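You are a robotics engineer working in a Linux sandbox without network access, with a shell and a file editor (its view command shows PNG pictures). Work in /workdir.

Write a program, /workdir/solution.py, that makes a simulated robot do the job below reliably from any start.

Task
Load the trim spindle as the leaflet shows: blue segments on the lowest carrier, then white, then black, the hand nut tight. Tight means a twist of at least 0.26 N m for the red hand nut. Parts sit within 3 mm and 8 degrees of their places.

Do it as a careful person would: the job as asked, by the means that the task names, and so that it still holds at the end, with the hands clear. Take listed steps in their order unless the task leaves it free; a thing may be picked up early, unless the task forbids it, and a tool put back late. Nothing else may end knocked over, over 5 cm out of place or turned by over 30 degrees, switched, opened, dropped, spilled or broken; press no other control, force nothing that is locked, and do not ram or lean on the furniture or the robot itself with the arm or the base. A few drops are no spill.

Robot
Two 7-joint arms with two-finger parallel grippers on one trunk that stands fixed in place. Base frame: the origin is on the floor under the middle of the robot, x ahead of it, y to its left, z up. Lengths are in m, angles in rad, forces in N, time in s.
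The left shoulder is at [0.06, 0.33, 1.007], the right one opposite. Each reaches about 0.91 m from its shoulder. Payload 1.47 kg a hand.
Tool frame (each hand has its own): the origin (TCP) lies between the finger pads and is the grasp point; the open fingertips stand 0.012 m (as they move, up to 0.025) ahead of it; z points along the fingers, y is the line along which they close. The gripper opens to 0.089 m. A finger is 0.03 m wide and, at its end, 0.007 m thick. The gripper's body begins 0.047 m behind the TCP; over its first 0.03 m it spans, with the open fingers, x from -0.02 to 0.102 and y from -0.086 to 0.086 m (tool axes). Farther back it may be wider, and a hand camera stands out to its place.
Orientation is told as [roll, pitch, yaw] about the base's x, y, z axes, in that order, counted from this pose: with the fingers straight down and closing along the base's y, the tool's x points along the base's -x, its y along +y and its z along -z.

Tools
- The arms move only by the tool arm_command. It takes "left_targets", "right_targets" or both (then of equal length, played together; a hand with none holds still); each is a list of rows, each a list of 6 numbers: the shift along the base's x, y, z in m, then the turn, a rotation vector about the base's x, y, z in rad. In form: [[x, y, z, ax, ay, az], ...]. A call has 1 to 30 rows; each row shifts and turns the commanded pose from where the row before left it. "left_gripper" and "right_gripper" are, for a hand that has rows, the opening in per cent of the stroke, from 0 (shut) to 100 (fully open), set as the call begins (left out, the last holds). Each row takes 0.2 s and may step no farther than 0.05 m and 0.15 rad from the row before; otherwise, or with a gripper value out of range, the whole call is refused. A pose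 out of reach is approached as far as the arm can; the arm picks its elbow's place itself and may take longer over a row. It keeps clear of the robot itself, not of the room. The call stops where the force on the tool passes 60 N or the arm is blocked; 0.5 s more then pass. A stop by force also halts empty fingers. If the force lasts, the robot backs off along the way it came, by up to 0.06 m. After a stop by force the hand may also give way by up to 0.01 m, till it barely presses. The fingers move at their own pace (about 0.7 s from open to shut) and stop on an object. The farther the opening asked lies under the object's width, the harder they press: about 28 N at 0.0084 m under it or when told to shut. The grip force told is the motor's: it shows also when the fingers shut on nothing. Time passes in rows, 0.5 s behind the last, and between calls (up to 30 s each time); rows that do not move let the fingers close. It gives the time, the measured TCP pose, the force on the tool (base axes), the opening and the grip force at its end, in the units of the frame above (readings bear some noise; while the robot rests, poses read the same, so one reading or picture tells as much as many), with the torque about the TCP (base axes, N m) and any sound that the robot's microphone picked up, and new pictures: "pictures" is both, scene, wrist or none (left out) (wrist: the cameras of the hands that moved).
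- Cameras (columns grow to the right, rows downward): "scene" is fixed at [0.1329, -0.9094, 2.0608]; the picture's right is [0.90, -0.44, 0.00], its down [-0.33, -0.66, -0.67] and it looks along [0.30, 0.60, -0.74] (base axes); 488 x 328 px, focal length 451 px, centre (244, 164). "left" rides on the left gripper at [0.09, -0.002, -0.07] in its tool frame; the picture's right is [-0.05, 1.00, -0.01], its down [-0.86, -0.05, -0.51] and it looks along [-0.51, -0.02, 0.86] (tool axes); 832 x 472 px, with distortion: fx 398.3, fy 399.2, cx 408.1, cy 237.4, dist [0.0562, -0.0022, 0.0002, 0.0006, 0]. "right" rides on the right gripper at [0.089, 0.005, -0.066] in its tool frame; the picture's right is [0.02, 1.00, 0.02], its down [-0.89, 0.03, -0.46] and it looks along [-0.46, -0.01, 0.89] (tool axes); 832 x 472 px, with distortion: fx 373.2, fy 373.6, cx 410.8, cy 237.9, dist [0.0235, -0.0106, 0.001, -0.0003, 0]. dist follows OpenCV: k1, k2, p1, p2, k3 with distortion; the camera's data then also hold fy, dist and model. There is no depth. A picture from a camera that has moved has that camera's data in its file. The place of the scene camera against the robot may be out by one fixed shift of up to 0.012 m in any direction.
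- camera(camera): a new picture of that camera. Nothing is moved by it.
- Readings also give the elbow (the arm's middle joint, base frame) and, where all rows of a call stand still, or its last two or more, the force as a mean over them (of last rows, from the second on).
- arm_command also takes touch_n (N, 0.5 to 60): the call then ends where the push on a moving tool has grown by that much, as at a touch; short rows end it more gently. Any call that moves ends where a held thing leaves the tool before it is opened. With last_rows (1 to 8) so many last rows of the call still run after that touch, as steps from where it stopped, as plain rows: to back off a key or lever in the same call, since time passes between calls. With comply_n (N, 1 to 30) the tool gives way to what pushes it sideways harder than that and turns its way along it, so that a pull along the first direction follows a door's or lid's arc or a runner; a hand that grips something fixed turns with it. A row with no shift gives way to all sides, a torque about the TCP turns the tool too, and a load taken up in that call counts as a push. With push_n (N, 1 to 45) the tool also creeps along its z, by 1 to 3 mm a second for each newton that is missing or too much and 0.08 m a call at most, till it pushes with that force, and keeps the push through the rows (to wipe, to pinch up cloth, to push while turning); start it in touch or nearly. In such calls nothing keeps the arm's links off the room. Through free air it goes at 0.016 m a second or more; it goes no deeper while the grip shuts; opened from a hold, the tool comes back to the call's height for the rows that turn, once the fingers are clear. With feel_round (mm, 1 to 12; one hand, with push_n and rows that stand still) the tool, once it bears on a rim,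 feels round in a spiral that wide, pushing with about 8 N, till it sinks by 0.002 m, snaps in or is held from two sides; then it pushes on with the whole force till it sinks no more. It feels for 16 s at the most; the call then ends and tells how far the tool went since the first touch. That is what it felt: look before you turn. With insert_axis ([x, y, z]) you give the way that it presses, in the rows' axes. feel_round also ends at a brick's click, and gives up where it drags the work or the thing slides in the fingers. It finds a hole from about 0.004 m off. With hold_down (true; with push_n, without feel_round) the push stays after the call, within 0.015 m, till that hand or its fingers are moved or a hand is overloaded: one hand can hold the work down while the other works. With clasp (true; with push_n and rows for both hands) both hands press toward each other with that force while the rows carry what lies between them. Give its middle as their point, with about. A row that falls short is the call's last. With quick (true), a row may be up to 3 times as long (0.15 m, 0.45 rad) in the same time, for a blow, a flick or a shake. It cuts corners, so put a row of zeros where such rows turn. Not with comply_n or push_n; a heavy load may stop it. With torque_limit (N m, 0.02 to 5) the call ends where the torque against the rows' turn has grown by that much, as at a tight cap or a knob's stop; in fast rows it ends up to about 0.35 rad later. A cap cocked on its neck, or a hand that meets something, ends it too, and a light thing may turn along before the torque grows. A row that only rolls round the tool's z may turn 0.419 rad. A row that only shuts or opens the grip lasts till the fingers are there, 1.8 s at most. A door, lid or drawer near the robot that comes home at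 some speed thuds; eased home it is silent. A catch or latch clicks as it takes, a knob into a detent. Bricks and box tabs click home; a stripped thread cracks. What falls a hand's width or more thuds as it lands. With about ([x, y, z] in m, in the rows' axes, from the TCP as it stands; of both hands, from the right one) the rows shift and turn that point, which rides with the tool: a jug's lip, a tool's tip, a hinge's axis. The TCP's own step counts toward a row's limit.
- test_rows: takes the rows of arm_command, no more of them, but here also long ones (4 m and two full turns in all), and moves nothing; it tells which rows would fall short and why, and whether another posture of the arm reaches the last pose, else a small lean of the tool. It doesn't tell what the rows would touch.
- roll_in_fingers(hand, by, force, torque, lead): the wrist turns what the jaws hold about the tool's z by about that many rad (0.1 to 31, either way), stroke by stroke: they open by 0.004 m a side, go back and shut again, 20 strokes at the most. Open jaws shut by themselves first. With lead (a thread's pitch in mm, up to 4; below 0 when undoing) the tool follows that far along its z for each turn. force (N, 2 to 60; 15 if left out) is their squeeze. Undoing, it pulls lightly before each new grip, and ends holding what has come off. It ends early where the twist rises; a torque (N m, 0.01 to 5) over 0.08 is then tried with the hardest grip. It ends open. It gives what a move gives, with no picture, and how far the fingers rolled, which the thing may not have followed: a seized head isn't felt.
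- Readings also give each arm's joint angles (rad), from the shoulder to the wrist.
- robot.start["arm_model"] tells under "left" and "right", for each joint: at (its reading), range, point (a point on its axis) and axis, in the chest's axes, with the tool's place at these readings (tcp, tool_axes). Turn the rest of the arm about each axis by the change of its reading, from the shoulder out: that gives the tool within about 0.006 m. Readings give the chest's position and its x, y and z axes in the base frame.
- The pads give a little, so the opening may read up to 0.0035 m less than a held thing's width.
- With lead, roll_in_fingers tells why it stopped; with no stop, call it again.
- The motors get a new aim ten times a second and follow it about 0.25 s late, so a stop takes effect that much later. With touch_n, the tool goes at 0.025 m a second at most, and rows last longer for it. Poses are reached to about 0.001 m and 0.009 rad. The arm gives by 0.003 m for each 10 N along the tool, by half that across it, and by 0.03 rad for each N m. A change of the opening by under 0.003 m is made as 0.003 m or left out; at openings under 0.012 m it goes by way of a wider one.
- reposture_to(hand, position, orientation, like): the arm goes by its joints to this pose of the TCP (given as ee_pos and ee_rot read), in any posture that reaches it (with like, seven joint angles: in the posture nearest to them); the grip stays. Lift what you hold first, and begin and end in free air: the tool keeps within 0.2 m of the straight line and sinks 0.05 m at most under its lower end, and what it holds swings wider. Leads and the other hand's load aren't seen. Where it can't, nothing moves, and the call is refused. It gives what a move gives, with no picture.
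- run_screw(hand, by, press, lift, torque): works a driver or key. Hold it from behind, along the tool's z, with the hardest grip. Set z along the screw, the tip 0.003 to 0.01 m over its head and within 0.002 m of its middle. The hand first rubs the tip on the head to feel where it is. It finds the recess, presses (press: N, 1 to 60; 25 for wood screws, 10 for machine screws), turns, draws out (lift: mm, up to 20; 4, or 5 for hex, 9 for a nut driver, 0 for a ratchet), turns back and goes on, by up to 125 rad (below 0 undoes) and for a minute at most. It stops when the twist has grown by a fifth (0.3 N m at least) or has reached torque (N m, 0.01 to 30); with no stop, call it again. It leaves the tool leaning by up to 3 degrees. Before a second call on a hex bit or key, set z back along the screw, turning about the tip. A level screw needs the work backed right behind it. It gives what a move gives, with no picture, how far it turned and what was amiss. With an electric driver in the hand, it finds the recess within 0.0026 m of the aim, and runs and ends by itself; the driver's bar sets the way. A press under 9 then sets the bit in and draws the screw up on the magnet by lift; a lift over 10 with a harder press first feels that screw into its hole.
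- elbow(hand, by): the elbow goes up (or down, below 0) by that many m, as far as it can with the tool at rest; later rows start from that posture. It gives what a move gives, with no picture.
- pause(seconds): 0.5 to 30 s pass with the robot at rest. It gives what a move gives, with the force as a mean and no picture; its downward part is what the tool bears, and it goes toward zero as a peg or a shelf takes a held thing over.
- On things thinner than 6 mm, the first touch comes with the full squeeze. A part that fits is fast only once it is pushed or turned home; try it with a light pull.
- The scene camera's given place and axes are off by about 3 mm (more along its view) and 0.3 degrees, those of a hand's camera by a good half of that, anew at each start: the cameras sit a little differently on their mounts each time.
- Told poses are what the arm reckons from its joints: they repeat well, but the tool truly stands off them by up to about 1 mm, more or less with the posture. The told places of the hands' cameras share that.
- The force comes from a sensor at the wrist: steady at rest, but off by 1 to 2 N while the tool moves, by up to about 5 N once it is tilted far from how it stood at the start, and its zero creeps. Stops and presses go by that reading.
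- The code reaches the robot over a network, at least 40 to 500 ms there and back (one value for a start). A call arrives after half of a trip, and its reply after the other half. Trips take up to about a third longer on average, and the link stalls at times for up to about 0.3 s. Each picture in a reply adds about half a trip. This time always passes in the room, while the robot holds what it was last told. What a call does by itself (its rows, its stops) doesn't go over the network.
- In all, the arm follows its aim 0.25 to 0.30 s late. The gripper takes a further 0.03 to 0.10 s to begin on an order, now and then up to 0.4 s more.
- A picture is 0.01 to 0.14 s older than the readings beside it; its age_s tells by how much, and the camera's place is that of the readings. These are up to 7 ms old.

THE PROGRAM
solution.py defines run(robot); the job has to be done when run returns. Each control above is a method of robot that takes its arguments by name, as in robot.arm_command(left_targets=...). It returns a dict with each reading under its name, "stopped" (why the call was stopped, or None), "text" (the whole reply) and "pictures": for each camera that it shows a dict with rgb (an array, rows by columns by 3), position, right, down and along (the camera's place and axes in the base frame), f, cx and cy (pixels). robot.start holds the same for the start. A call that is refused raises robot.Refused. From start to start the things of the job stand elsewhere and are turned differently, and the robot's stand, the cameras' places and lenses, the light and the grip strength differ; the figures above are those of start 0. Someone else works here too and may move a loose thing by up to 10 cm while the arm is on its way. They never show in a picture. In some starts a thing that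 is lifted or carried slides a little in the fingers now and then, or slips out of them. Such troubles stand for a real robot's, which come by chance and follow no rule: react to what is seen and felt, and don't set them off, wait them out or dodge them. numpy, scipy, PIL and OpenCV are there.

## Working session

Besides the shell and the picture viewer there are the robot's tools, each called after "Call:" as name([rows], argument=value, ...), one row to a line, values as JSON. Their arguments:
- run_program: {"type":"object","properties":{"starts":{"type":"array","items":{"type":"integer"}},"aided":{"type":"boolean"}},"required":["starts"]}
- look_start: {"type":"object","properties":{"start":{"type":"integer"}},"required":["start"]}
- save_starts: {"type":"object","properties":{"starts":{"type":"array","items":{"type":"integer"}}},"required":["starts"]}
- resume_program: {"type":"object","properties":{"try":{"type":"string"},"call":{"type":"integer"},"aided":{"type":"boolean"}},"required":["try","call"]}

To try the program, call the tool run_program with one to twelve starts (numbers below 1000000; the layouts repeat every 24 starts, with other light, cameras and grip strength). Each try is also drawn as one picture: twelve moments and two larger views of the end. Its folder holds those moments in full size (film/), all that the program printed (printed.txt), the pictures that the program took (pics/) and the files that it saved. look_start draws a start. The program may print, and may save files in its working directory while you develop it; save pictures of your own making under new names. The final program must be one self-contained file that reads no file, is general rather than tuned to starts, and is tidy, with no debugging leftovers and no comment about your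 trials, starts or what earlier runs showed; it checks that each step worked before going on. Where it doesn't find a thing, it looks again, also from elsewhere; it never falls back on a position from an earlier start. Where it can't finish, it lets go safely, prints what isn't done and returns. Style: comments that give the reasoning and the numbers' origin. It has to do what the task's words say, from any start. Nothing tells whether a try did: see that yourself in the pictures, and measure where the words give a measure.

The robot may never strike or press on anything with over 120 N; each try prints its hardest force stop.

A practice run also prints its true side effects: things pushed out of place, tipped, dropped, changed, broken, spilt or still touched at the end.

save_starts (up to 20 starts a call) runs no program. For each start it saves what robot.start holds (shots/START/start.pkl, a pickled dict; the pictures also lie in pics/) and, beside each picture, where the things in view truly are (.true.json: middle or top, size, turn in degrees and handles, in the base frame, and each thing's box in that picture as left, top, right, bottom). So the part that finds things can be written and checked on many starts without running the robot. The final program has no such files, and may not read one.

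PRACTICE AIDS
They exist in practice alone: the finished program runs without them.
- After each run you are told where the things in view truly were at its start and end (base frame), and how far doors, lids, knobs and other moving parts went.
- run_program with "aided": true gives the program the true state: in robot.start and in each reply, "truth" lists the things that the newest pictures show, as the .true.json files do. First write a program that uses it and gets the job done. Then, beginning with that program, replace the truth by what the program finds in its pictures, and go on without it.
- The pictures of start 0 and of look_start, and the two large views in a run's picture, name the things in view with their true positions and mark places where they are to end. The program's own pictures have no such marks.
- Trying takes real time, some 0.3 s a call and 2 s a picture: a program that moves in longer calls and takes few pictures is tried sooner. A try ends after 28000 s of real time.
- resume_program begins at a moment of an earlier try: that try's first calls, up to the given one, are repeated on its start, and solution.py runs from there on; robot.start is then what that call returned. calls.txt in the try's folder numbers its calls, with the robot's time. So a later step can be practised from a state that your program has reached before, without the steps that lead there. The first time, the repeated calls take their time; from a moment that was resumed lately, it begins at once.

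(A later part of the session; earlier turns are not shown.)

```bash
cd /workdir && wc -l src/*.py && cat src/a_geometry.py src/b_vision.py
```

```text
  324 src/a_geometry.py
  353 src/b_vision.py
  129 src/c_arm.py
  210 src/d_scene.py
  249 src/e_plan.py
  450 src/f_job.py
 1715 total
"""Load the trim spindle in the leaflet's order: carrier, four blue segments, carrier,
four white, carrier, four black, then the hand nut, tight.

Everything is found with the hand cameras, by fitting the parts' edges to the pictures.
A part is looked at again just before it is gripped, and once more in the fingers
together with its place. Touch and a picture tell whether it went home. What lies where
no hand can take it straight to its place is first set down somewhere handier.

Poses are 4 x 4 matrices in the base frame, lengths are in m and angles in rad.
"""
import copy
from collections import namedtuple
from functools import lru_cache

import cv2
import numpy as np
from scipy import ndimage, optimize
from scipy.spatial.transform import Rotation

MM = 1e-3
DEG = np.pi / 180
QUARTER = np.pi / 2
HANDS = ("left", "right")
TIERS = ("blue", "white", "black")      # from the lowest carrier up


# ------------------------------------------------------------------------------- poses

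def pose(shift=(0, 0, 0), turn=(0, 0, 0)):
    T = np.eye(4)
    T[:3, :3] = cv2.Rodrigues(np.array(turn, float))[0]
    T[:3, 3] = shift
    return T


def yawed(angle):
    return pose(turn=(0, 0, angle))


def raised(T, height):
    return pose((0, 0, height)) @ T


def at_height(T, z):
    T = T.copy()
    T[..., 2, 3] = z
    return T


def apply(T, points):
    return np.asarray(points) @ T[:3, :3].T + T[:3, 3]


def local(T, points):
    return (np.asarray(points) - T[:3, 3]) @ T[:3, :3]


def turn_of(T):
    return Rotation.from_matrix(T[:3, :3]).as_rotvec()


def yaw_of(T):
    """The turn about the vertical that is left when any lean is taken out."""
    return np.arctan2(T[1, 0] - T[0, 1], T[0, 0] + T[1, 1])


def levelled(T):
    return pose(T[:3, 3], (0, 0, yaw_of(T)))


def tilt_of(T):
    return np.arccos(np.clip(T[2, 2], -1, 1))


def apart(A, B):
    """Distance between two poses as seen from above."""
    return np.linalg.norm((A - B)[..., :2, 3], axis=-1)


def wrap(angle, period=2 * np.pi):
    return (angle + period / 2) % period - period / 2


def unit(v):
    return v / np.maximum(np.linalg.norm(v, axis=-1, keepdims=True), 1e-12)


inv = np.linalg.inv


# ------------------------------------------------------------------- the parts' shapes
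# Sizes are in mm, measured in close pictures, for a set whose stand is 120 mm across.
# The whole set comes some per cent larger or smaller; that scale is found at run time.
# An edge is a row of samples, each with its place and its direction.

def polar(r, angle, z):
    return r * np.cos(angle), r * np.sin(angle), z


def arc(r, z, count, half=np.pi):
    a = half * ((np.arange(count) + 0.5) * 2 / count - 1)
    return np.c_[r * np.cos(a), r * np.sin(a), 0 * a + z, -np.sin(a), np.cos(a), 0 * a]


def line(p, q, count=5):
    p, q = np.array(p, float), np.array(q, float)
    along = np.linspace(0.15, 0.85, count)[:, None]     # corners blur, so they are left out
    return np.c_[p + (q - p) * along, np.tile(unit(q - p), (count, 1))]


def square(half, z):
    corners = [polar(half * 2 ** 0.5, (k + 0.5) * QUARTER, z) for k in range(5)]
    return np.vstack([line(p, q) for p, q in zip(corners, corners[1:])])


# A segment is a band 10.9 wide round a radius of 52.1. Its end faces stand at 31 degrees
# to its middle and 2.65 off its centre, which lies 47.9 behind the outer corners.
BAND_RADIUS, BAND_HALF, END_ANGLE, END_OFFSET, BAND_CENTRE = 52.1, 5.45, 31 * DEG, 2.65, -47.9


def on_band(angle, z, outward=0.0):
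    return np.add(polar(BAND_RADIUS + outward, angle, z), (BAND_CENTRE, 0, 0))


def band_corners(grown):
    """The inner and outer corner: angle, and distance from the band's middle line."""
    return [(END_ANGLE + np.arcsin((END_OFFSET + grown) / (BAND_RADIUS + out)), out)
            for out in (-BAND_HALF - grown, BAND_HALF + grown)]


def band(grown, z):
    corners = band_corners(grown)
    sides = np.vstack([arc(BAND_RADIUS + out, z, 16, 0.95 * a) for a, out in corners])
    sides[:, 0] += BAND_CENTRE
    ends = [line(*[on_band(s * a, z, out) for a, out in corners]) for s in (1, -1)]
    return np.vstack([sides, *ends])


def outside_band(x, y):
    r, angle = np.hypot(x - BAND_CENTRE, y), np.arctan2(abs(y), x - BAND_CENTRE)
    return np.maximum(abs(r - BAND_RADIUS) - BAND_HALF, r * np.sin(angle - END_ANGLE) - END_OFFSET)


def fourfold(edges):
    return np.vstack([apply(yawed(k * QUARTER), edges.reshape(-1, 3)).reshape(-1, 6)
                      for k in range(4)])


class Segment:
    """Origin: on the underside, midway between the outer corners; x points outward."""
    name = "segment"
    radius, height, grip_width = 33.0, 12.9, 63.0
    outline_z, period = 11.25, 2 * np.pi    # both its flat sides have a chamfer
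    rounds = []
    edges = np.vstack([band(-0.95, 0), band(0, 1.65), band(0, 11.25), band(-0.95, 12.9)]
                      + [line(on_band(s * a, 0, out), on_band(s * a, 12.9, out))
                         for a, out in band_corners(0) for s in (1, -1)])
    skin = np.array([on_band(a * DEG, 12.9) for a in range(-28, 29, 4)])
    chamfer = band(-0.6, 12.35)[:, :3]
    # Two rings close round it, so that from any side one of them isn't hidden by it.
    halo = np.array([band(5, z)[:, :3] for z in (0, 12)])

    @staticmethod
    def inside(x, y, z):
        chamfer = np.interp(z, (0, 1.65, 11.25, 12.9), (0.95, 0, 0, 0.95))
        return (z > 0) & (z < 12.9) & (outside_band(x, y) < -chamfer)


class Carrier:
    """A plate with four pockets, each a segment's band grown by its play, and a round hub
    with a square bore."""
    name = "carrier"
    radius, height, grip_width = 61.9, 32.0, 30.0
    outline_z, period = 6.1, QUARTER
    pocket, play = (44.45, 0, 3.1), 1.2     # where the origin of a seated segment lies
    rounds = [(14.75, 6.1, 31.2)]
    edges = np.vstack([arc(61.9, 0, 72), arc(61.9, 6.1, 96), arc(14.6, 6.1, 24),
                       arc(14.95, 31.2, 32), square(6.4, 31.2),
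                       fourfold(np.vstack([band(play, 3), band(play, 0)]) + (*pocket, 0, 0, 0))])
    skin = arc(34, 6.1, 24)[:, :3]

    @staticmethod
    def inside(x, y, z):
        r, out, aside = np.hypot(x, y), np.maximum(abs(x), abs(y)), np.minimum(abs(x), abs(y))
        in_pocket = outside_band(out - Carrier.pocket[0], aside) < Carrier.play
        plate = (r < 61.9) & (z < np.where(in_pocket, 3.1, 6.1))
        return (z > 0) & (plate | (r < 14.55) & (z < 31.2)) & (out > 6.4)


class Stand:
    """A chamfered foot, a square post with a chamfered end, and an M8 stud."""
    name = "stand"
    radius, height, grip_width = 60.0, 126.0, 12.0
    outline_z, period = 12.0, QUARTER
    foot, shoulder = 16.0, 110.0
    rounds = [(3.8, 110, 125)]
    edges = np.vstack([arc(60, 0, 64), arc(60, 12, 80), arc(56, 16, 48), square(6, 16),
                       square(6, 108), square(4.1, 110), arc(3, 126, 10)]
                      + [line((x, y, 8), (x, y, 120), 24) for x in (6, -6) for y in (6, -6)])
    skin = arc(42, 16, 24)[:, :3]

    @staticmethod
    def inside(x, y, z):
        r = np.hypot(x, y)
        foot = (z < 16) & (r < np.interp(z, (12, 16), (60, 56)))
        post = (z < 110) & (np.maximum(abs(x), abs(y)) < np.interp(z, (108, 110), (6, 4.1)))
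        stud = (z < 126) & (r < np.interp(z, (125, 126), (3.75, 3)))
        return (z > 0) & (foot | post | stud)


class Nut:
    """A faceted knob, taken as round, on a narrower collar."""
    name = "nut"
    radius, height, grip_width = 18.1, 20.0, 37.0
    outline_z, period = 20.0, None
    pitch = 1.25                        # M8
    rounds = [(18.1, 9, 20)]
    edges = np.vstack([arc(18.1, 20, 56), arc(18.1, 9, 42), arc(4.15, 20, 20)])
    skin = arc(11, 20, 12)[:, :3]

    @staticmethod
    def inside(x, y, z):
        r = np.hypot(x, y)
        return (z > 0) & (z < 20) & (r > 4.15) & (r < np.where(z > 9, 18.05, 12))


class Fingertips:
    """The outline that the fully open fingers show their camera, in the tool frame."""
    radius, height, middle = 55.0, 12.0, (0, 0, 11)
    rounds = []
    edges = np.vstack([edge for s in (1, -1) for edge in (
        line((-14, s * 44.4, 11.27), (14, s * 44.4, 11.27), 12),
        line((15, s * 46.2, 11.07), (15, s * 52, 11.07), 6),
        line((15, s * 51.96, -2), (15, s * 51.96, 12), 8),
        line((-14.58, s * 44.4, -18), (-14.58, s * 44.4, 10), 10))])

    @staticmethod
    def inside(x, y, z):
        return np.zeros(x.shape, bool)


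class Part:
    def __init__(self, shape, T, scale, colour=None):
        self.shape, self.T, self.scale, self.colour = shape, T, scale, colour
        self.seen_from = np.inf         # the distance of the closest look at it

    def __str__(self):
        return f"{self.colour} segment" if self.shape is Segment else self.shape.name

    def at(self, T):
        return Part(self.shape, T, self.scale, self.colour)

    def size(self, nominal_mm):
        return np.multiply(nominal_mm, self.scale * MM)

    def points(self, nominal_mm):
        return apply(self.T, self.size(nominal_mm))

    def middle(self):
        return self.points((0, 0, self.shape.outline_z))

    def hull(self):
        """Points all over the part, for checking clearances."""
        return self.points(np.vstack([self.shape.edges[:, :3], self.shape.skin]))

    def surround(self):
        """A ring of points on the bench, outside the part's own shadow."""
        return self.points(arc(self.shape.radius + 16, 0, 48)[:, :3])

    def contains(self, points):
        p = local(self.T, points) / self.size(1)
        near = ((abs(p[..., 0]) < self.shape.radius) & (abs(p[..., 1]) < self.shape.radius)
                & (p[..., 2] < self.shape.height))
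        near[near] = self.shape.inside(*p[near].T)
        return near


# -------------------------------------------------------------------- the hand's shape

STROKE = 0.0888
DOWN = pose(turn=(0, np.pi, 0))         # the tool's axes at roll = pitch = yaw = 0


def fingertip(opening):
    """How far the tips stand ahead of the TCP. They swing on links of 55 mm, which gives
    the 12 mm (open) and 25 mm (at the most) that the robot's data name."""
    return np.sqrt(0.055 ** 2 - (opening / 2 - 0.0091) ** 2) - 0.030


def hand_boxes(opening):
    """The hand as boxes (low corner, high corner) in the tool frame, from the robot's data
    and from pictures that one hand took of the other. The first six move with the jaws."""
    half, tip = opening / 2 / MM, fingertip(opening) / MM
    jaw = [((-15, half, tip - 15), (15, half + 7.5, tip)),                  # fingertip
           ((-16, half, tip - 45), (16, half + 13, tip - 15)),              # finger
           ((-16, half - 3, tip - 100), (16, half + 50, tip - 42))]         # links
    mirrored = [((a[0], -b[1], a[2]), (b[0], -a[1], b[2])) for a, b in jaw]
    fixed = [((-23, -52, -78), (33, 52, -47)),                              # palm
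             ((-38, -52, -160), (42, 52, -78)),                             # body
             ((-52, -18, -118), (-28, 18, -75)),                            # box on its back
             ((33, -10, -125), (70, 10, -80)),                              # camera's arm
             ((65, -24, -100), (110, 24, -54)),                             # camera
             ((-55, -55, -290), (55, 55, -160))]                            # wrist
    return np.array(jaw + mirrored + fixed) * MM


@lru_cache
def hand_points(opening):
    """Points all over those boxes, so close that not even the stud could pass between."""
    points = []
    for low, high in hand_boxes(opening):
        ticks = [np.linspace(a, b, 2 + int((b - a) / 0.011)) for a, b in zip(low, high)]
        grid = np.stack(np.meshgrid(*ticks), axis=-1).reshape(-1, 3)
        points.append(grid[((grid == low) | (grid == high)).any(1)])
    return np.vstack(points)


def gap_to_boxes(points, boxes):
    """Each point's distance from the nearest box, along the axes; below 0 inside one."""
    gap = np.full(points.shape[:-1], np.inf)
    for low, high in boxes:
        off = np.maximum(low - points, points - high)
        gap = np.minimum(gap, np.maximum(np.maximum(off[..., 0], off[..., 1]), off[..., 2]))
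    return gap
# --------------------------------------------------------- fitting a part to a picture

class View:
    """A hand camera's picture, with the poses of the camera, the tool and what it holds."""

    def __init__(self, picture, camera, tool, opening, held):
        self.camera, self.tool, self.opening = camera, tool, opening
        self.held = [held.at(tool @ held.T)] if held else []
        self.focal = np.array([picture["f"], picture.get("fy", picture["f"])])
        self.centre = np.array([picture["cx"], picture["cy"]])
        self.dist = picture.get("dist", np.zeros(5))
        self.rgb = cv2.GaussianBlur(np.asarray(picture["rgb"], np.float32), (0, 0), 0.6)
        # An edge counts by half when it is three times as steep as the picture's grain.
        grain = np.median(np.linalg.norm(np.diff(self.rgb[::4], axis=1), axis=2))
        self.faint = max(5.0, 3 * grain)

    def moved(self, change):
        view = copy.copy(self)
        view.camera, view.tool, view.held = change @ self.camera, change @ self.tool, []
        return view

    def from_tool(self):
        """The same picture, for fitting what rides with the tool, in the tool frame."""
        return self.moved(inv(self.tool))

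    def project(self, points):
        c = local(self.camera, points)
        x, y = (np.clip(c[..., k] / np.maximum(c[..., 2], MM), -1.5, 1.5) for k in (0, 1))
        k1, k2, p1, p2, k3 = self.dist
        rr = x * x + y * y
        gain = 1 + rr * (k1 + rr * (k2 + rr * k3))
        return self.centre + self.focal * np.stack(
            [x * gain + 2 * p1 * x * y + p2 * (rr + 2 * x * x),
             y * gain + 2 * p2 * x * y + p1 * (rr + 2 * y * y)], axis=-1)

    def frames(self, pixels):
        """Whether pixels lie in the picture, and not right at its border."""
        return ((pixels > 5) & (pixels < np.array(self.rgb.shape[1::-1]) - 6)).all(-1)

    def sees(self, points, parts=()):
        """Whether points are in the picture and hidden by neither fingers nor parts."""
        seen = self.frames(self.project(points))
        points, eye = points[seen], self.camera[:3, 3]
        rays, lengths = unit(eye - points), np.linalg.norm(eye - points, axis=1)
        depths = np.minimum(np.arange(0.06, 0.17, 0.004), lengths[:, None])
        in_hand = local(self.tool, eye - rays[:, None] * depths[..., None])
        hidden = (gap_to_boxes(in_hand, hand_boxes(self.opening)[:6]) < MM).any(1)
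        for part in [*parts, *self.held]:       # follow each ray up from the part's underside
            entry = -local(part.T, points)[:, 2] / np.maximum(rays @ part.T[:3, 2], 0.01)
            steps = entry.clip(0)[:, None] + np.geomspace(3e-4, 0.14, 48)
< truncated lines 383-405 >
...* DEG, yaw * DEG, scale])


def visible_edges(part, view, others):
    """For the part's edge samples that show: pixel, direction across the edge, and how far
    the edge moves that way for a shift, turn or growth of the part."""
    eye = local(part.T, view.camera[:3, 3]) / part.size(1)
    edges = [part.shape.edges]
    for r, low, high in part.shape.rounds:      # a round wall's outline depends on the eye
        half = np.arccos(min(1.0, r / np.hypot(*eye[:2])))
        for a in np.arctan2(eye[1], eye[0]) + np.array([half, -half]):
            edges.append(line(polar(r, a, low), polar(r, a, high)))
    edges = np.vstack(edges)
    points = part.points(edges[:, :3])
    seen = (view.frames(view.project(points)) if part.shape is Fingertips
            else view.sees(points, [part, *others]))
    edges, points = edges[seen], points[seen]
    pixels = view.project(points)
    moves = (view.project(points[:, None] + part.T[:3, :3].T * 1e-5) - pixels[:, None]) / 1e-5
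    across = unit(np.einsum("nk,nkj->nj", edges[:, 3:], moves))[:, ::-1] * (-1, 1)
    shift = np.einsum("nkj,nj->nk", moves, across)
    arm = part.size(edges[:, :3])
    return pixels, across, np.c_[shift, np.cross(arm, shift), (arm * shift).sum(1)]


def edges_near(view, pixels, across, steps):
    """The picture's edges on a short line across each sample: place and strength (0 to 1)."""
    lines = pixels[:, None] + across[:, None] * steps[:, None]
    along = across[:, None, ::-1] * (1.2, -1.2)
    colours = sum(view.sample(lines + k * along) for k in (-1, 0, 1)) / 3
    slope = np.linalg.norm(colours[:, 2:] - colours[:, :-2], axis=2)
    before, here, after = slope[:, :-2], slope[:, 1:-1], slope[:, 2:]
    peak = (here > before) & (here >= after) & (here > view.faint / 2)
    between = np.where(peak, (before - after) / (before - 2 * here + after - 1e-6), 0) / 4
    return steps[2:-2] + between, peak * here ** 2 / (here ** 2 + view.faint ** 2)


def fit(part, views, doubt, others=()):
    """Move the part, within `doubt` (see spread), till its edges lie on the pictures'.
    Returns how well the pictures bear them out, from 0 to 1."""
    free = doubt > 0
    moved = np.zeros(free.sum())        # in units of the doubt
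    for searching in (True, False):
        samples = [(view, *visible_edges(part, view, others)) for view in views]
        samples = [s for s in samples if len(s[1]) >= 20]
        if not samples:
            return 0.0
        slope = np.vstack([s[3] for s in samples])[:, free] * doubt[free]
        reach = 6 + searching * min(50, int(2.5 * np.linalg.norm(slope, axis=1).max()))
        steps = np.arange(-reach, reach + 0.1, 0.5)
        place, strength = map(np.vstack, zip(*(edges_near(*s[:3], steps) for s in samples)))
        seeds = likely_moves(slope, strength, reach) if searching else [0 * moved]
        strongest = np.argsort(-strength, axis=1)[:, :4 + reach // 4]
        place, strength = (np.take_along_axis(a, strongest, 1) for a in (place, strength))
        results = [settle(slope, place, strength, seed, moved) for seed in seeds]
        support, move = max(results, key=lambda r: r[0] - 0.002 * r[1] @ r[1])
        moved += move
        change = np.zeros(7)
        change[free] = move * doubt[free]
        part.T = part.T @ pose(change[:3], change[3:6])
        part.scale *= 1 + change[6]
    return support


def likely_moves(slope, strength, reach):
    """Of many moves spread over the doubt, the few that bring most samples near an edge."""
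    blur = max(2.0, reach / 8)
    near = ndimage.gaussian_filter1d(ndimage.maximum_filter1d(strength, int(2 * blur) + 1), blur)
    moves = np.random.default_rng(0).normal(size=(1500, slope.shape[1]))
    rows = np.arange(0, len(slope), 1 + len(slope) // 400)
    columns = np.rint(2 * moves @ slope[rows].T).astype(int) + near.shape[1] // 2
    score = near[rows, np.clip(columns, 0, near.shape[1] - 1)].mean(1)
    return [0 * moves[0], *moves[np.argsort(-score)[:8]]]


def settle(slope, place, strength, move, moved):
    """Least squares that draws each sample to the edges near it, ever more narrowly."""
    for width in (2.5, 2, 1.5, 1.2, 1, 0.8, 0.7, 0.7, 0.7):     # pixels
        pull = strength * np.exp(-0.5 * ((place - (slope @ move)[:, None]) / width) ** 2)
        total = pull.sum(1)
        weighted = slope.T * total / (total + 0.3) / (2 * width) ** 2
        aim = (pull * place).sum(1) / (total + 1e-9)
        move = np.linalg.solve(weighted @ slope + np.eye(len(move)), weighted @ aim - moved)
    return pull.max(1).mean(), move


# ----------------------------------------------------------- finding parts in a picture

SUPPORTED = 0.4         # a true part's edges are borne out by 0.5 to 0.8, chance ones less
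BENCH_GUESS = 0.75      # a bench's usual height; it serves only till the true one is measured
COLOURS = {Segment: TIERS, Carrier: ("red",), Nut: ("red",), Stand: ("black",)}


def bare_bench(view, known):
    """Where the picture shows bare bench, as an image of 0 and 1: the even stretches that
    take in points known to be bare, and have their colour but for shadows."""
    columns, rows = view.project(known[view.sees(known)]).astype(int).T
    if len(rows) < 20:
        return np.zeros(view.rgb.shape[:2], np.float32)
    shade = np.log(cv2.GaussianBlur(view.rgb, (0, 0), 1.3) + 10)
    slope = np.linalg.norm(np.hypot(*np.gradient(shade, axis=(0, 1))), axis=2)
    shade -= np.median(shade[rows, columns], axis=0)
    even = ((slope < max(0.02, 3 * np.median(slope[rows, columns])))
            & (np.ptp(shade, axis=2) < 0.16) & (abs(shade[..., 1] + 0.15) < 0.55))
    labels, _ = ndimage.label(ndimage.binary_opening(even, iterations=4))
    share = np.bincount(labels[rows, columns], minlength=labels.max() + 1) / len(rows)
    return ((share > 0.1)[labels] & (labels > 0)).astype(np.float32)


def bench_shade(part, view):
    """The colour of the bench round a part. Judging the part's colours against it takes out
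    the light and the camera's cast."""
    surround = part.surround()
    return np.median(view.shades(surround[view.sees(surround)]), axis=0)


def looks_like(part, view):
    """The name of the part's colour, or None if too little of it shows."""
    # Glare can make a black segment's top brighter than the bench, but not its chamfer too.
    skin = part.points(Segment.chamfer if part.shape is Segment else part.shape.skin)
    skin = skin[view.sees(skin)]
    if len(skin) < 8 or view.sees(part.surround()).sum() < 12:
        return None
    red, green, blue = np.median(view.shades(skin), axis=0) - bench_shade(part, view)
    if abs(red - blue) > 0.4:
        return "red" if red > blue else "blue"      # the carriers' orange counts as red
    return "white" if green > 0.05 and part.shape is Segment else "black"


def stands_out(segment, view):
    """Many a chance edge has a segment's curve, but a true segment is of one colour and has
    bench close round it. Returns the share of its outline for which that holds."""
    if abs(np.diff(view.shades(segment.points(Segment.skin)), axis=0)).max() > 0.3:
        return 0.0
    own, halo = (view.shades(segment.points(points)) - bench_shade(segment, view)
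                 for points in (Segment.chamfer, Segment.halo))
    is_bench = (np.ptp(halo, axis=-1) < 0.2) & (halo[..., 1] > -0.7) & (halo[..., 1] < 0.22)
    return (is_bench & (abs(own - halo).max(-1) > 0.12)).any(0).mean()


def outline_matches(view, shape, bench, scale):
    """Poses on the bench where the picture has the shape's level outline, the best first.
    The picture is laid flat at the outline's height, where the outline has its true form."""
    cell = 1.5 * MM
    side = np.arange(-0.5, 0.5, cell)   # farther off, the view is too slanted
    x, y = view.camera[0, 3] + side, view.camera[1, 3] + side
    z = bench + shape.outline_z * scale * MM

    def pixels_of(xs, ys):
        return view.project(np.stack(np.broadcast_arrays(xs[:, None], ys, z), axis=-1))

    framed = ndimage.binary_dilation(view.frames(pixels_of(x[::10], y[::10])))
    if not framed.any():
        return []
    x, y = x[framed.any(1).repeat(10)[:len(x)]], y[framed.any(0).repeat(10)[:len(y)]]
    pixels = pixels_of(x, y)
    pixels_per_cell = cell * view.focal[0] / (view.camera[2, 3] - z)
    flat = view.sample(pixels, cv2.GaussianBlur(view.rgb, (0, 0), 0.3 * pixels_per_cell))
    slope = (cv2.Sobel(flat, -1, 0, 1) + 1j * cv2.Sobel(flat, -1, 1, 0)) / 8
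    # Squaring doubles the angle, so it is all one which side of an edge is the brighter.
    field = (slope ** 2).sum(2) / ((abs(slope) ** 2).sum(2) + view.faint ** 2)
    field *= view.frames(pixels)

    outline = shape.edges[np.isclose(shape.edges[:, [2, 5]], (shape.outline_z, 0)).all(1)]
    half = int(shape.radius * scale * MM / cell) + 2
    yaws = np.arange(0, shape.period, 7.5 * DEG) if shape in (Segment, Carrier) else [0.0]
    scores = []
    for yaw in yaws:
        at = (outline[:, 0] + 1j * outline[:, 1]) * np.exp(1j * yaw) * scale * MM / cell
        direction = (outline[:, 3] + 1j * outline[:, 4]) * np.exp(1j * yaw)
        kernel = np.zeros((2 * half + 1, 2 * half + 1), np.complex64)
        np.add.at(kernel, tuple(np.rint([at.real, at.imag]).astype(int) + half),
                  -direction ** 2 / len(at))
        scores.append(sum(cv2.filter2D(f(field), -1, f(kernel), borderType=cv2.BORDER_CONSTANT)
                          for f in (np.real, np.imag)))
    scores = np.array(scores)
    best = scores.max(0)
    peaks = np.argwhere((best == ndimage.maximum_filter(best, 5)) & (best > 0.42))
    return [pose((x[i], y[j], bench), (0, 0, yaws[scores[:, i, j].argmax()]))
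            for i, j in sorted(peaks, key=lambda peak: -best[tuple(peak)])]


def overlap(a, b):
    """Whether two finds take up the same room, so that they can't both be true."""
    (cores, reach), (other_cores, other_reach) = (
        (part.points(Segment.skin), 5.5) if part.shape is Segment
        else (part.T[None, :3, 3], part.shape.radius - 5) for part in (a, b))
    gaps = np.linalg.norm((cores[:, None] - other_cores)[..., :2], axis=-1)
    return gaps.min() < a.size(reach + other_reach)


def find_parts(view, bare, bench, scale):
    """The parts that stand upright on the bench in this picture. Each has bare bench round
    much of it, which the drawings on the leaflet have not."""
    found = []
    for shape in (Carrier, Stand, Nut, Segment):
        finds = []
        for T in outline_matches(view, shape, bench, scale)[:150 if shape is Segment else 20]:
            part = Part(shape, T, scale)
            if (view.share(bare, part.surround()) < 0.25
                    or any(overlap(part, other) for other in found)
                    or looks_like(part, view) not in COLOURS[shape]
                    or view.sees(part.hull()).mean() < (0.85 if shape is Segment else 0.55)):
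                continue
            support = fit_upright(part, [view])
            part.colour = looks_like(part, view)
            if part.colour and shape is Segment:
                support *= stands_out(part, view)
            if support > SUPPORTED and part.colour in COLOURS[shape]:
                finds.append((support, part))
        for _, part in sorted(finds, key=lambda find: -find[0]):
            if not any(overlap(part, other) for other in found):
                found.append(part)
    return found


def fit_upright(part, views, others=()):
    """Fit a part of which the outline has been found."""
    support = fit(part, views, spread(xy=2, yaw=3 if part.shape.period else 0), others)
    if part.shape is Stand:             # its round foot doesn't tell how the post is turned
        trials = [part.at(part.T @ yawed(a * DEG)) for a in range(-30, 60, 15)]
        supports = [fit(trial, views, spread(xy=0.5, yaw=4), others) for trial in trials]
        support, part.T = max(supports), trials[np.argmax(supports)].T
    return support


def triangulate_carrier(views):
    """A carrier that the last picture and an earlier one show, with its size and height.
    One picture alone can't tell a small, near carrier from a large, far one."""
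    view, eye = views[-1], views[-1].camera[:3, 3]
    guesses = [Part(Carrier, T, 1, "red") for z in BENCH_GUESS + np.arange(-0.06, 0.06, 0.008)
               for T in outline_matches(view, Carrier, z, 1)[:2]]
    finds = [(fit(part, [view], spread(xy=2, z=3, yaw=3)), part)
             for part in guesses if looks_like(part, view) == "red"]
    for support, part in sorted(finds, key=lambda find: -find[0])[:3]:
        for other in views[:-1]:
            trials = [Part(Carrier, pose((s - 1) * (part.T[:3, 3] - eye)) @ part.T, s, "red")
                      for s in np.arange(0.86, 1.15, 0.02)]
            supports = [fit(trial, [other], spread(xy=1)) for trial in trials]
            best = trials[np.argmax(supports)]
            if min(support, max(supports)) > SUPPORTED and other.sees(best.hull()).mean() > 0.6:
                fit(best, [view, other], spread(xy=4, z=8, yaw=1, scale=0.02))
                return best
    return None


def true_mount(views, parts):
    """Where a camera truly is, in its told pose: there, the pictures agree best on where
    the parts lie, and show the fingertips where the hand has them."""
    sightings, tips = [], []
    for view in views:
        for index, part in enumerate(parts):
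            seen = part.at(part.T)
            if (apart(part.T, view.camera) < 0.3 and view.sees(part.hull()).mean() > 0.9
                    and fit_upright(seen, [view]) > SUPPORTED):
                sightings.append((index, view.camera, local(view.camera, seen.middle()),
                                  seen.middle()[2]))
        seen = Part(Fingertips, np.eye(4), 1)
        if fit(seen, [view.from_tool()], spread(xy=2, z=2)) > 0.6:
            tips.append(local(view.from_tool().camera, seen.points(Fingertips.middle)))
    if not sightings:
        return np.eye(4)
    indices, cameras, bearings, heights = map(np.array, zip(*sightings))
    alike = indices[:, None] == indices

    def mount(x):                       # x counts in the errors that the robot's data name
        return pose(x[:3] * 2 * MM, x[3:] * 0.2 * DEG)

    def misfits(x):
        true = cameras @ mount(x)
        rays = np.einsum("nij,nj->ni", true[:, :3, :3], bearings)
        spots = true[:, :2, 3] + rays[:, :2] * ((heights - true[:, 2, 3]) / rays[:, 2])[:, None]
        scatter = spots - alike @ spots / alike.sum(1)[:, None]
        tip = Fingertips.middle
        if tips:
            tip = apply(views[0].from_tool().camera @ mount(x), np.median(tips, axis=0)) / MM
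        return np.r_[scatter.ravel() / MM, np.subtract(tip, Fingertips.middle) / 0.4, x]

    best = optimize.least_squares(misfits, np.zeros(6), loss="soft_l1").x
    LOG("mount", len(sightings), len(tips), mount(best), misfits(0 * best)[:-9].std(), misfits(best)[:-9].std(), misfits(best)[-9:-6] * 0.4)
    return mount(best)
```

```bash
cd /workdir && cat src/c_arm.py src/d_scene.py
```

```text
# ---------------------------------------------------------------------------- the arms
# From the robot's arm model: shoulder to elbow, elbow to wrist, the angle between that
# line and the forearm's own axis, and the wrist's place behind and beside the TCP.
UPPER_ARM, FOREARM, FOREARM_KINK = 0.2976, 0.3511, 0.2227
WRIST_BEHIND, WRIST_BESIDE = 0.2468, 0.076
REACH = 0.644           # shoulder to wrist; the straight arm is 0.649
ROLL_RANGE = 2.85       # the last joint's 3.05, less 0.2 for where the arm puts its elbow
HOME_JOINTS = [0, -0.7, 0, 2.4, 0, 1.4, 0]  # drawn in, the elbow up, every twist at mid range
STILL = [0.0] * 6


class Setback(Exception):
    """A step went wrong. Things are then looked at afresh, and the rest is planned anew."""


class Hand:
    def __init__(self, robot, name):
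        self.robot, self.name, self.reading = robot, name, robot.start
        self.shoulder = np.add(robot.start["chest position"],
                               robot.start["arm_model"][name]["point"][0])
        self.mount = np.eye(4)          # the camera's true pose, in its told one
        self.sag = 0.0                  # how much lower the tool is than the arm reckons
        self.held = None                # the part in the fingers, posed in the tool frame
        self.parked = False

    def read(self, what):
        return self.reading[f"{self.name}_{what}"]

    @property
    def T(self):
        turn = Rotation.from_euler("xyz", self.read("ee_rot")).as_rotvec()
        return raised(pose(self.read("ee_pos"), turn), -self.sag) @ DOWN

    def posture(self, T):
        """For tool poses, with the elbow up: the wrist's place, the forearm's direction, and
        the last joint's roll, which is 0 with the camera turned away from the shoulder."""
        x, z = T[..., :3, 0], T[..., :3, 2]
        behind = T[..., :3, 3] - WRIST_BEHIND * z - self.shoulder
        forearm = unit(behind * (1, 1, 0))
        for _ in range(4):              # wrist and forearm depend on each other
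            beside = unit(np.cross(z, np.cross(forearm, z)))
            wrist = behind - WRIST_BESIDE * beside
            span = np.linalg.norm(wrist, axis=-1, keepdims=True)
            cosine = (span ** 2 + FOREARM ** 2 - UPPER_ARM ** 2) / (2 * span * FOREARM)
            rise = np.arcsin(wrist[..., 2:] / span) - np.arccos(cosine.clip(-1, 1)) - FOREARM_KINK
            forearm = unit(wrist * (1, 1, 0)) * np.cos(rise) + np.sin(rise) * (0, 0, 1)
        roll = np.arctan2((np.cross(x, beside) * z).sum(-1), (x * beside).sum(-1))
        return wrist + self.shoulder, forearm, roll

    def reaches(self, T, spare):
        """Whether tool poses are in reach, with that many mm and a third as many degrees to
        spare. The wrist must stay bent: a straight one flips over at any sideways move."""
        wrist, forearm, roll = self.posture(T)
        return ((np.linalg.norm(wrist - self.shoulder, axis=-1) < REACH - spare * MM)
                & ((forearm * T[..., :3, 2]).sum(-1) < np.cos((14 + spare / 3) * DEG))
                & (abs(roll) < ROLL_RANGE - spare / 3 * DEG))

    def forearm_points(self, T):
        """The underside of wrist and forearm, which come low when the tool leans."""
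        wrist, forearm, _ = self.posture(T)
        along, across = np.mgrid[-0.25:0.06:0.012, -0.1:0.1:0.012].reshape(2, -1, 1)
        return wrist + along * forearm + across * unit(np.cross(forearm, (0, 0, 1))) - (0, 0, 0.06)

    def way(self, A, B, pace=0.04):
        """Poses on the straight way from A to B, a row apart. The tool turns that way round
        which keeps the last joint off its stops."""
        yaws = [yaw_of(T @ DOWN) for T in (A, B)]
        leans = [turn_of(T @ DOWN @ yawed(-yaw)) for T, yaw in zip((A, B), yaws)]
        roll = self.posture(B)[2] - self.posture(A)[2]
        turn = roll + wrap(yaws[1] - yaws[0] - roll)
        shift, lean = (B - A)[:3, 3], leans[1] - leans[0]
        count = 1 + int(max(np.linalg.norm(shift) / pace,
                            (abs(turn) + np.linalg.norm(lean)) / 0.14))
        return [pose(A[:3, 3] + t * shift, leans[0] + t * lean) @ yawed(yaws[0] + t * turn) @ DOWN
                for t in np.linspace(0, 1, count + 1)[1:]]

    def command(self, rows, opening=None, **options):
        """Play rows. Returns why they stopped early, if they did."""
        if opening is not None:
            options[f"{self.name}_gripper"] = float(min(100 * opening / STROKE, 100))
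        for first in range(0, len(rows), 30):
            options[f"{self.name}_targets"] = np.array(rows[first:first + 30], float).tolist()
            self.reading, self.parked = self.robot.arm_command(**options), False
            if self.reading["stopped"]:
                break
        if self.held and "left the tool" in (self.reading["stopped"] or ""):
            part, self.held = self.held, None
            raise Setback(f"the {part} slipped out of the fingers")
        return self.reading["stopped"]

    def go(self, *corners, pace=0.04, **options):
        """Go by straight lines through these poses. Returns whether a touch ended it."""
        for _ in range(2):              # rows count from the aim, which a push leaves astray
            poses = [self.T]
            for corner in corners:      # the arm lags by a row, so it rests at each corner
                poses += self.way(poses[-1], corner, pace) + [corner, corner]
            rows = [[*(B - A)[:3, 3], *turn_of(B @ inv(A))] for A, B in zip(poses, poses[1:-2])]
            stopped = self.command(rows, **options)
            if stopped and "touch_n" not in options:
                raise Setback(f"the {self.name} arm {stopped}")
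            corners, miss = corners[-1:], inv(corners[-1]) @ self.T
            if stopped or (np.linalg.norm(miss[:3, 3]) < 5 * MM
                           and np.linalg.norm(turn_of(miss)) < 3 * DEG):
                return bool(stopped)
            LOG("short", miss)
        raise Setback(f"the {self.name} arm fell short")

    def jaws(self, opening):
        self.command([STILL], opening)

    def park(self):
        """Draw the arm in before its shoulder, out of the other's way. Going there by the
        joints also brings the elbow back up, away from the wall beside the bench."""
        if not self.parked:
            self.reading = self.robot.reposture_to(
                hand=self.name, position=(self.shoulder + (0.28, 0, 0.03)).tolist(),
                orientation=[0, 0, np.pi], like=HOME_JOINTS)
            self.parked = True

    def look(self):
        picture = self.robot.camera(camera=self.name)["pictures"][self.name]
        camera = raised(pose(picture["position"]), -self.sag)
        camera[:3, :3] = np.transpose([picture[axis] for axis in ("right", "down", "along")])
        return View(picture, camera @ self.mount, self.T, self.read("width"), self.held)

    def looking_down(self, x, y, z):
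        """The tool pose that puts the camera at this point, looking straight down. On its
        mount it is turned by 30 degrees toward the fingers."""
        return pose((x, y, z), (0, -30 * DEG, 0)) @ yawed(np.pi) @ DOWN @ pose((-0.09, 0, 0.07))
# -------------------------------------------------------------- what stands on the bench

CELL = 2 * MM
MAP = np.stack(np.mgrid[0.2:1.15:CELL, -0.75:0.85:CELL], axis=-1)   # all that the arms reach
KIT = {(Carrier, "red"): 3, (Nut, "red"): 1, **{(Segment, tier): 4 for tier in TIERS}}


def cells_of(points):
    index = np.rint((points[..., :2] - MAP[0, 0]) / CELL).astype(int)
    return tuple(index[..., k].clip(0, MAP.shape[k] - 1) for k in (0, 1))


def disc(radius):
    side = np.arange(-int(radius / CELL), int(radius / CELL) + 1) * CELL
    return (np.hypot(side, side[:, None]) <= radius + CELL / 4).astype(np.uint8)


def depth_in(mask):
    """For each cell, how far it lies inside the mask."""
    return cv2.distanceTransform(mask.astype(np.uint8), cv2.DIST_L2, 5) * CELL


def enclosed(clouds, margin):
    """The cells that lie within a margin of any of these clouds' convex outlines."""
    mask = np.zeros(MAP.shape[:2], np.uint8)
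    for points in clouds:
        corners = np.stack(cells_of(points)[::-1], axis=-1).astype(np.int32)
        cv2.fillConvexPoly(mask, cv2.convexHull(corners), 1)
    return cv2.dilate(mask, disc(margin)) > 0


def covered(parts, margin):
    return enclosed([part.hull() for part in parts], margin)


class Scene:
    def __init__(self, carrier):
        self.bench, self.scale = carrier.T[2, 3], carrier.scale
        self.stand = None
        self.stack = []                 # what sits on the stand, in the order it was put on
        self.loose = [carrier]
        # The cells of the map that are known to be bench, with nothing on it but parts.
        self.clear = np.zeros(MAP.shape[:2], bool)
        self.footprints = []            # points over which parts have stood

    @property
    def parts(self):
        return self.loose + self.stack + ([self.stand] if self.stand else [])

    @property
    def carriers(self):
        return [part for part in self.stack if part.shape is Carrier]

    @property
    def top(self):
        """The part that the next one goes onto."""
        return [self.stand, *self.carriers][-1]

    @property
    def top_tier(self):
        """The segments on the top carrier."""
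        above = self.stack[self.stack.index(self.top) + 1:] if self.stack else []
        return [part for part in above if part.shape is Segment]

    @property
    def aloft(self):
        """The TCP's height at which the fingers pass 15 mm or more over the stud."""
        return self.bench + (Stand.height * self.scale + 40) * MM

    def set_bench(self, height):
        self.bench = height
        for part in self.parts:
            part.T = at_height(part.T, height)

    def rescale(self, views):
        """With the bench's height known, the carriers tell the set's scale."""
        scales = []
        for part in self.loose:
            showing = [view for view in views if view.sees(part.hull()).mean() > 0.9]
            if part.shape is Carrier and fit(part, showing, spread(xy=3, scale=0.01)) > SUPPORTED:
                scales.append(part.scale)
        self.scale = np.median(scales or [self.scale])
        for part in self.parts:
            part.scale = self.scale

    def missing(self):
        kinds = [(part.shape, part.colour) for part in self.loose + self.stack]
        return [kind for kind, count in KIT.items() if kinds.count(kind) < count]

    def forget_sightings(self):
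        for part in self.parts:
            part.seen_from = np.inf

    def complete(self):
        """Whether the stand has been seen since then, and no part is unaccounted for."""
        return self.stand.seen_from < np.inf and not self.missing()

    def wanted(self):
        """The kind of part that the leaflet asks for next, and the seats that are free for
        it, as poses relative to the top part."""
        tier, step = divmod(len(self.stack), 5)
        top = self.top
        if step:
            seats = [yawed(k * QUARTER) @ pose(top.size(Carrier.pocket)) for k in range(4)]
            return (Segment, TIERS[tier]), [seat for seat in seats if all(
                apart(top.T @ seat, part.T) > 0.02 for part in self.top_tier)]
        seat = pose(top.size((0, 0, Carrier.height if tier else Stand.foot)))
        if tier == len(TIERS):
            return (Nut, "red"), [seat]
        # A carrier has some slack on the post, so it is squared to the post itself.
        return (Carrier, "red"), [seat @ yawed(yaw_of(self.stand.T) - yaw_of(top.T))]

    def work_area(self):
        """The clear cells among the parts. Beyond them a wall might pass for bench."""
        return self.clear & enclosed([np.vstack(self.footprints)], 0.02)

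    def bare_in(self, view):
        if not self.clear.any():
            return bare_bench(view, self.loose[0].surround())
        known = (self.clear & ~covered(self.parts, 0.02))[::5, ::5]
        return bare_bench(view, np.insert(MAP[::5, ::5][known], 2, self.bench, axis=-1))

    def observe(self, view):
        """Take in what a picture shows: bare bench, parts, and places that parts have left."""
        bare = self.bare_in(view)
        pixels = view.project(np.insert(MAP, 2, self.bench, axis=-1))
        self.clear |= view.frames(pixels) & (view.sample(pixels, bare) > 0.5)
        if self.stack and view.sees(self.top.hull()).mean() > 0.7:
            if self.track_spindle(view, trust=False):
                self.stand.seen_from = 0
        finds = find_parts(view, bare, self.bench, self.scale)
        noted = [self.note(find, view) for find in finds]
        self.loose = [part for part in self.loose if part in noted
                      or view.share(bare, part.points(part.shape.skin)) < 0.6]
        self.footprints += [find.hull()[::8] for find in finds]
        # Edges, and the strips that parts hide, never show as bare.
        self.clear = cv2.morphologyEx((self.clear | covered(finds, 0.012)).astype(np.uint8),
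                                      cv2.MORPH_CLOSE, disc(0.008)) > 0

    def note(self, find, view):
        """Enter a find, as the known part that lay there or as a new one."""
        find.seen_from = np.linalg.norm(find.middle() - view.camera[:3, 3])
        if find.shape is Stand:
            if self.stack:
                return None
            known = self.stand = self.stand or find
            self.loose = [part for part in self.loose if not overlap(part, find)]
        elif self.stand and overlap(find, self.stand):
            return None
        else:
            there = [part for part in self.loose if overlap(part, find)]
            known = next((part for part in there if part.shape is find.shape), find)
            if known is find and any(part.shape.radius > find.shape.radius for part in there):
                return None             # a stretch of a larger part's rim
            self.loose = [part for part in self.loose if part not in there] + [known]
        if find.seen_from < known.seen_from or apart(find.T, known.T) > 6 * MM:
            turn = wrap(yaw_of(find.T) - yaw_of(known.T), find.shape.period or 2 * np.pi)
            known.T = pose(find.T[:3, 3], (0, 0, yaw_of(known.T) + turn * (find.shape is not Nut)))
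            known.colour, known.seen_from = find.colour, find.seen_from
        return known

    def track_spindle(self, view, trust=True):
        """Find the top part in a picture, and move the whole spindle along with it. From a
        picture not to be trusted for fine work, only a gross move is taken. Returns
        whether the spindle was found."""
        top = self.top
        others = [part for part in [self.stand, *self.stack] if part is not top]
        seen = top.at(top.T)
        # The arm's reckoning is out by up to 1 mm, with the posture, in height too.
        support = fit(seen, [view], spread(xy=3, z=trust, yaw=2 * (top.shape is Carrier)), others)
        LOG("track", support, inv(top.T) @ seen.T) if trust else 0
        if support < SUPPORTED - 0.04:
            trials = [top.at(T) for T in outline_matches(view, top.shape, top.T[2, 3], top.scale)]
            seen = next((trial for trial in trials[:4] if looks_like(trial, view) == top.colour
                         and fit_upright(trial, [view], others) > SUPPORTED), None)
            if seen is None:
                return False
            turn = wrap(yaw_of(seen.T) - yaw_of(top.T), QUARTER)
            seen.T = pose(seen.T[:3, 3], (0, 0, yaw_of(top.T) + turn))
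        if trust or apart(seen.T, top.T) > 6 * MM:
            self.move_spindle(seen.T @ inv(top.T))
        return True

    def move_spindle(self, change):
        for part in [self.stand, *self.stack]:
            part.T = change @ part.T


class Obstacles:
    """How high things reach over each cell of the map, widened by a margin. Of whatever is
    neither bench nor part only the outline is known, so it is taken to rise from there:
    steeply like a bottle, or gently like the leaflet, which leans back at 50 degrees."""
    STEEP, GENTLE = 6.0, 1.3

    def __init__(self, scene, parts, margin, slope):
        before_bench = ~np.maximum.accumulate(scene.clear) & (MAP[..., 0] < 0.6)
        depth = depth_in(~scene.clear & ~(before_bench & scene.clear.any(0)))
        heights = (depth > 0) * np.minimum(0.03 + slope * depth, 0.3)
        for part in parts:
            hull = part.hull()
            np.maximum.at(heights, cells_of(hull), hull[:, 2] - scene.bench)
        self.top = scene.bench + cv2.dilate(heights, disc(margin))

    def admit(self, hand, T, points, spare=MM):
        """Whether the arm and these points of the tool frame pass over everything. The
        fingers' shape is known best; what is behind them gets 5 mm more."""
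        spare = spare + 5 * MM * (points[:, 2] < -0.02)
        points, arm = apply(T, points), hand.forearm_points(T)
        return ((points[:, 2] - spare > self.top[cells_of(points)]).all()
                and (arm[:, 2] > self.top[cells_of(arm)]).all())
```

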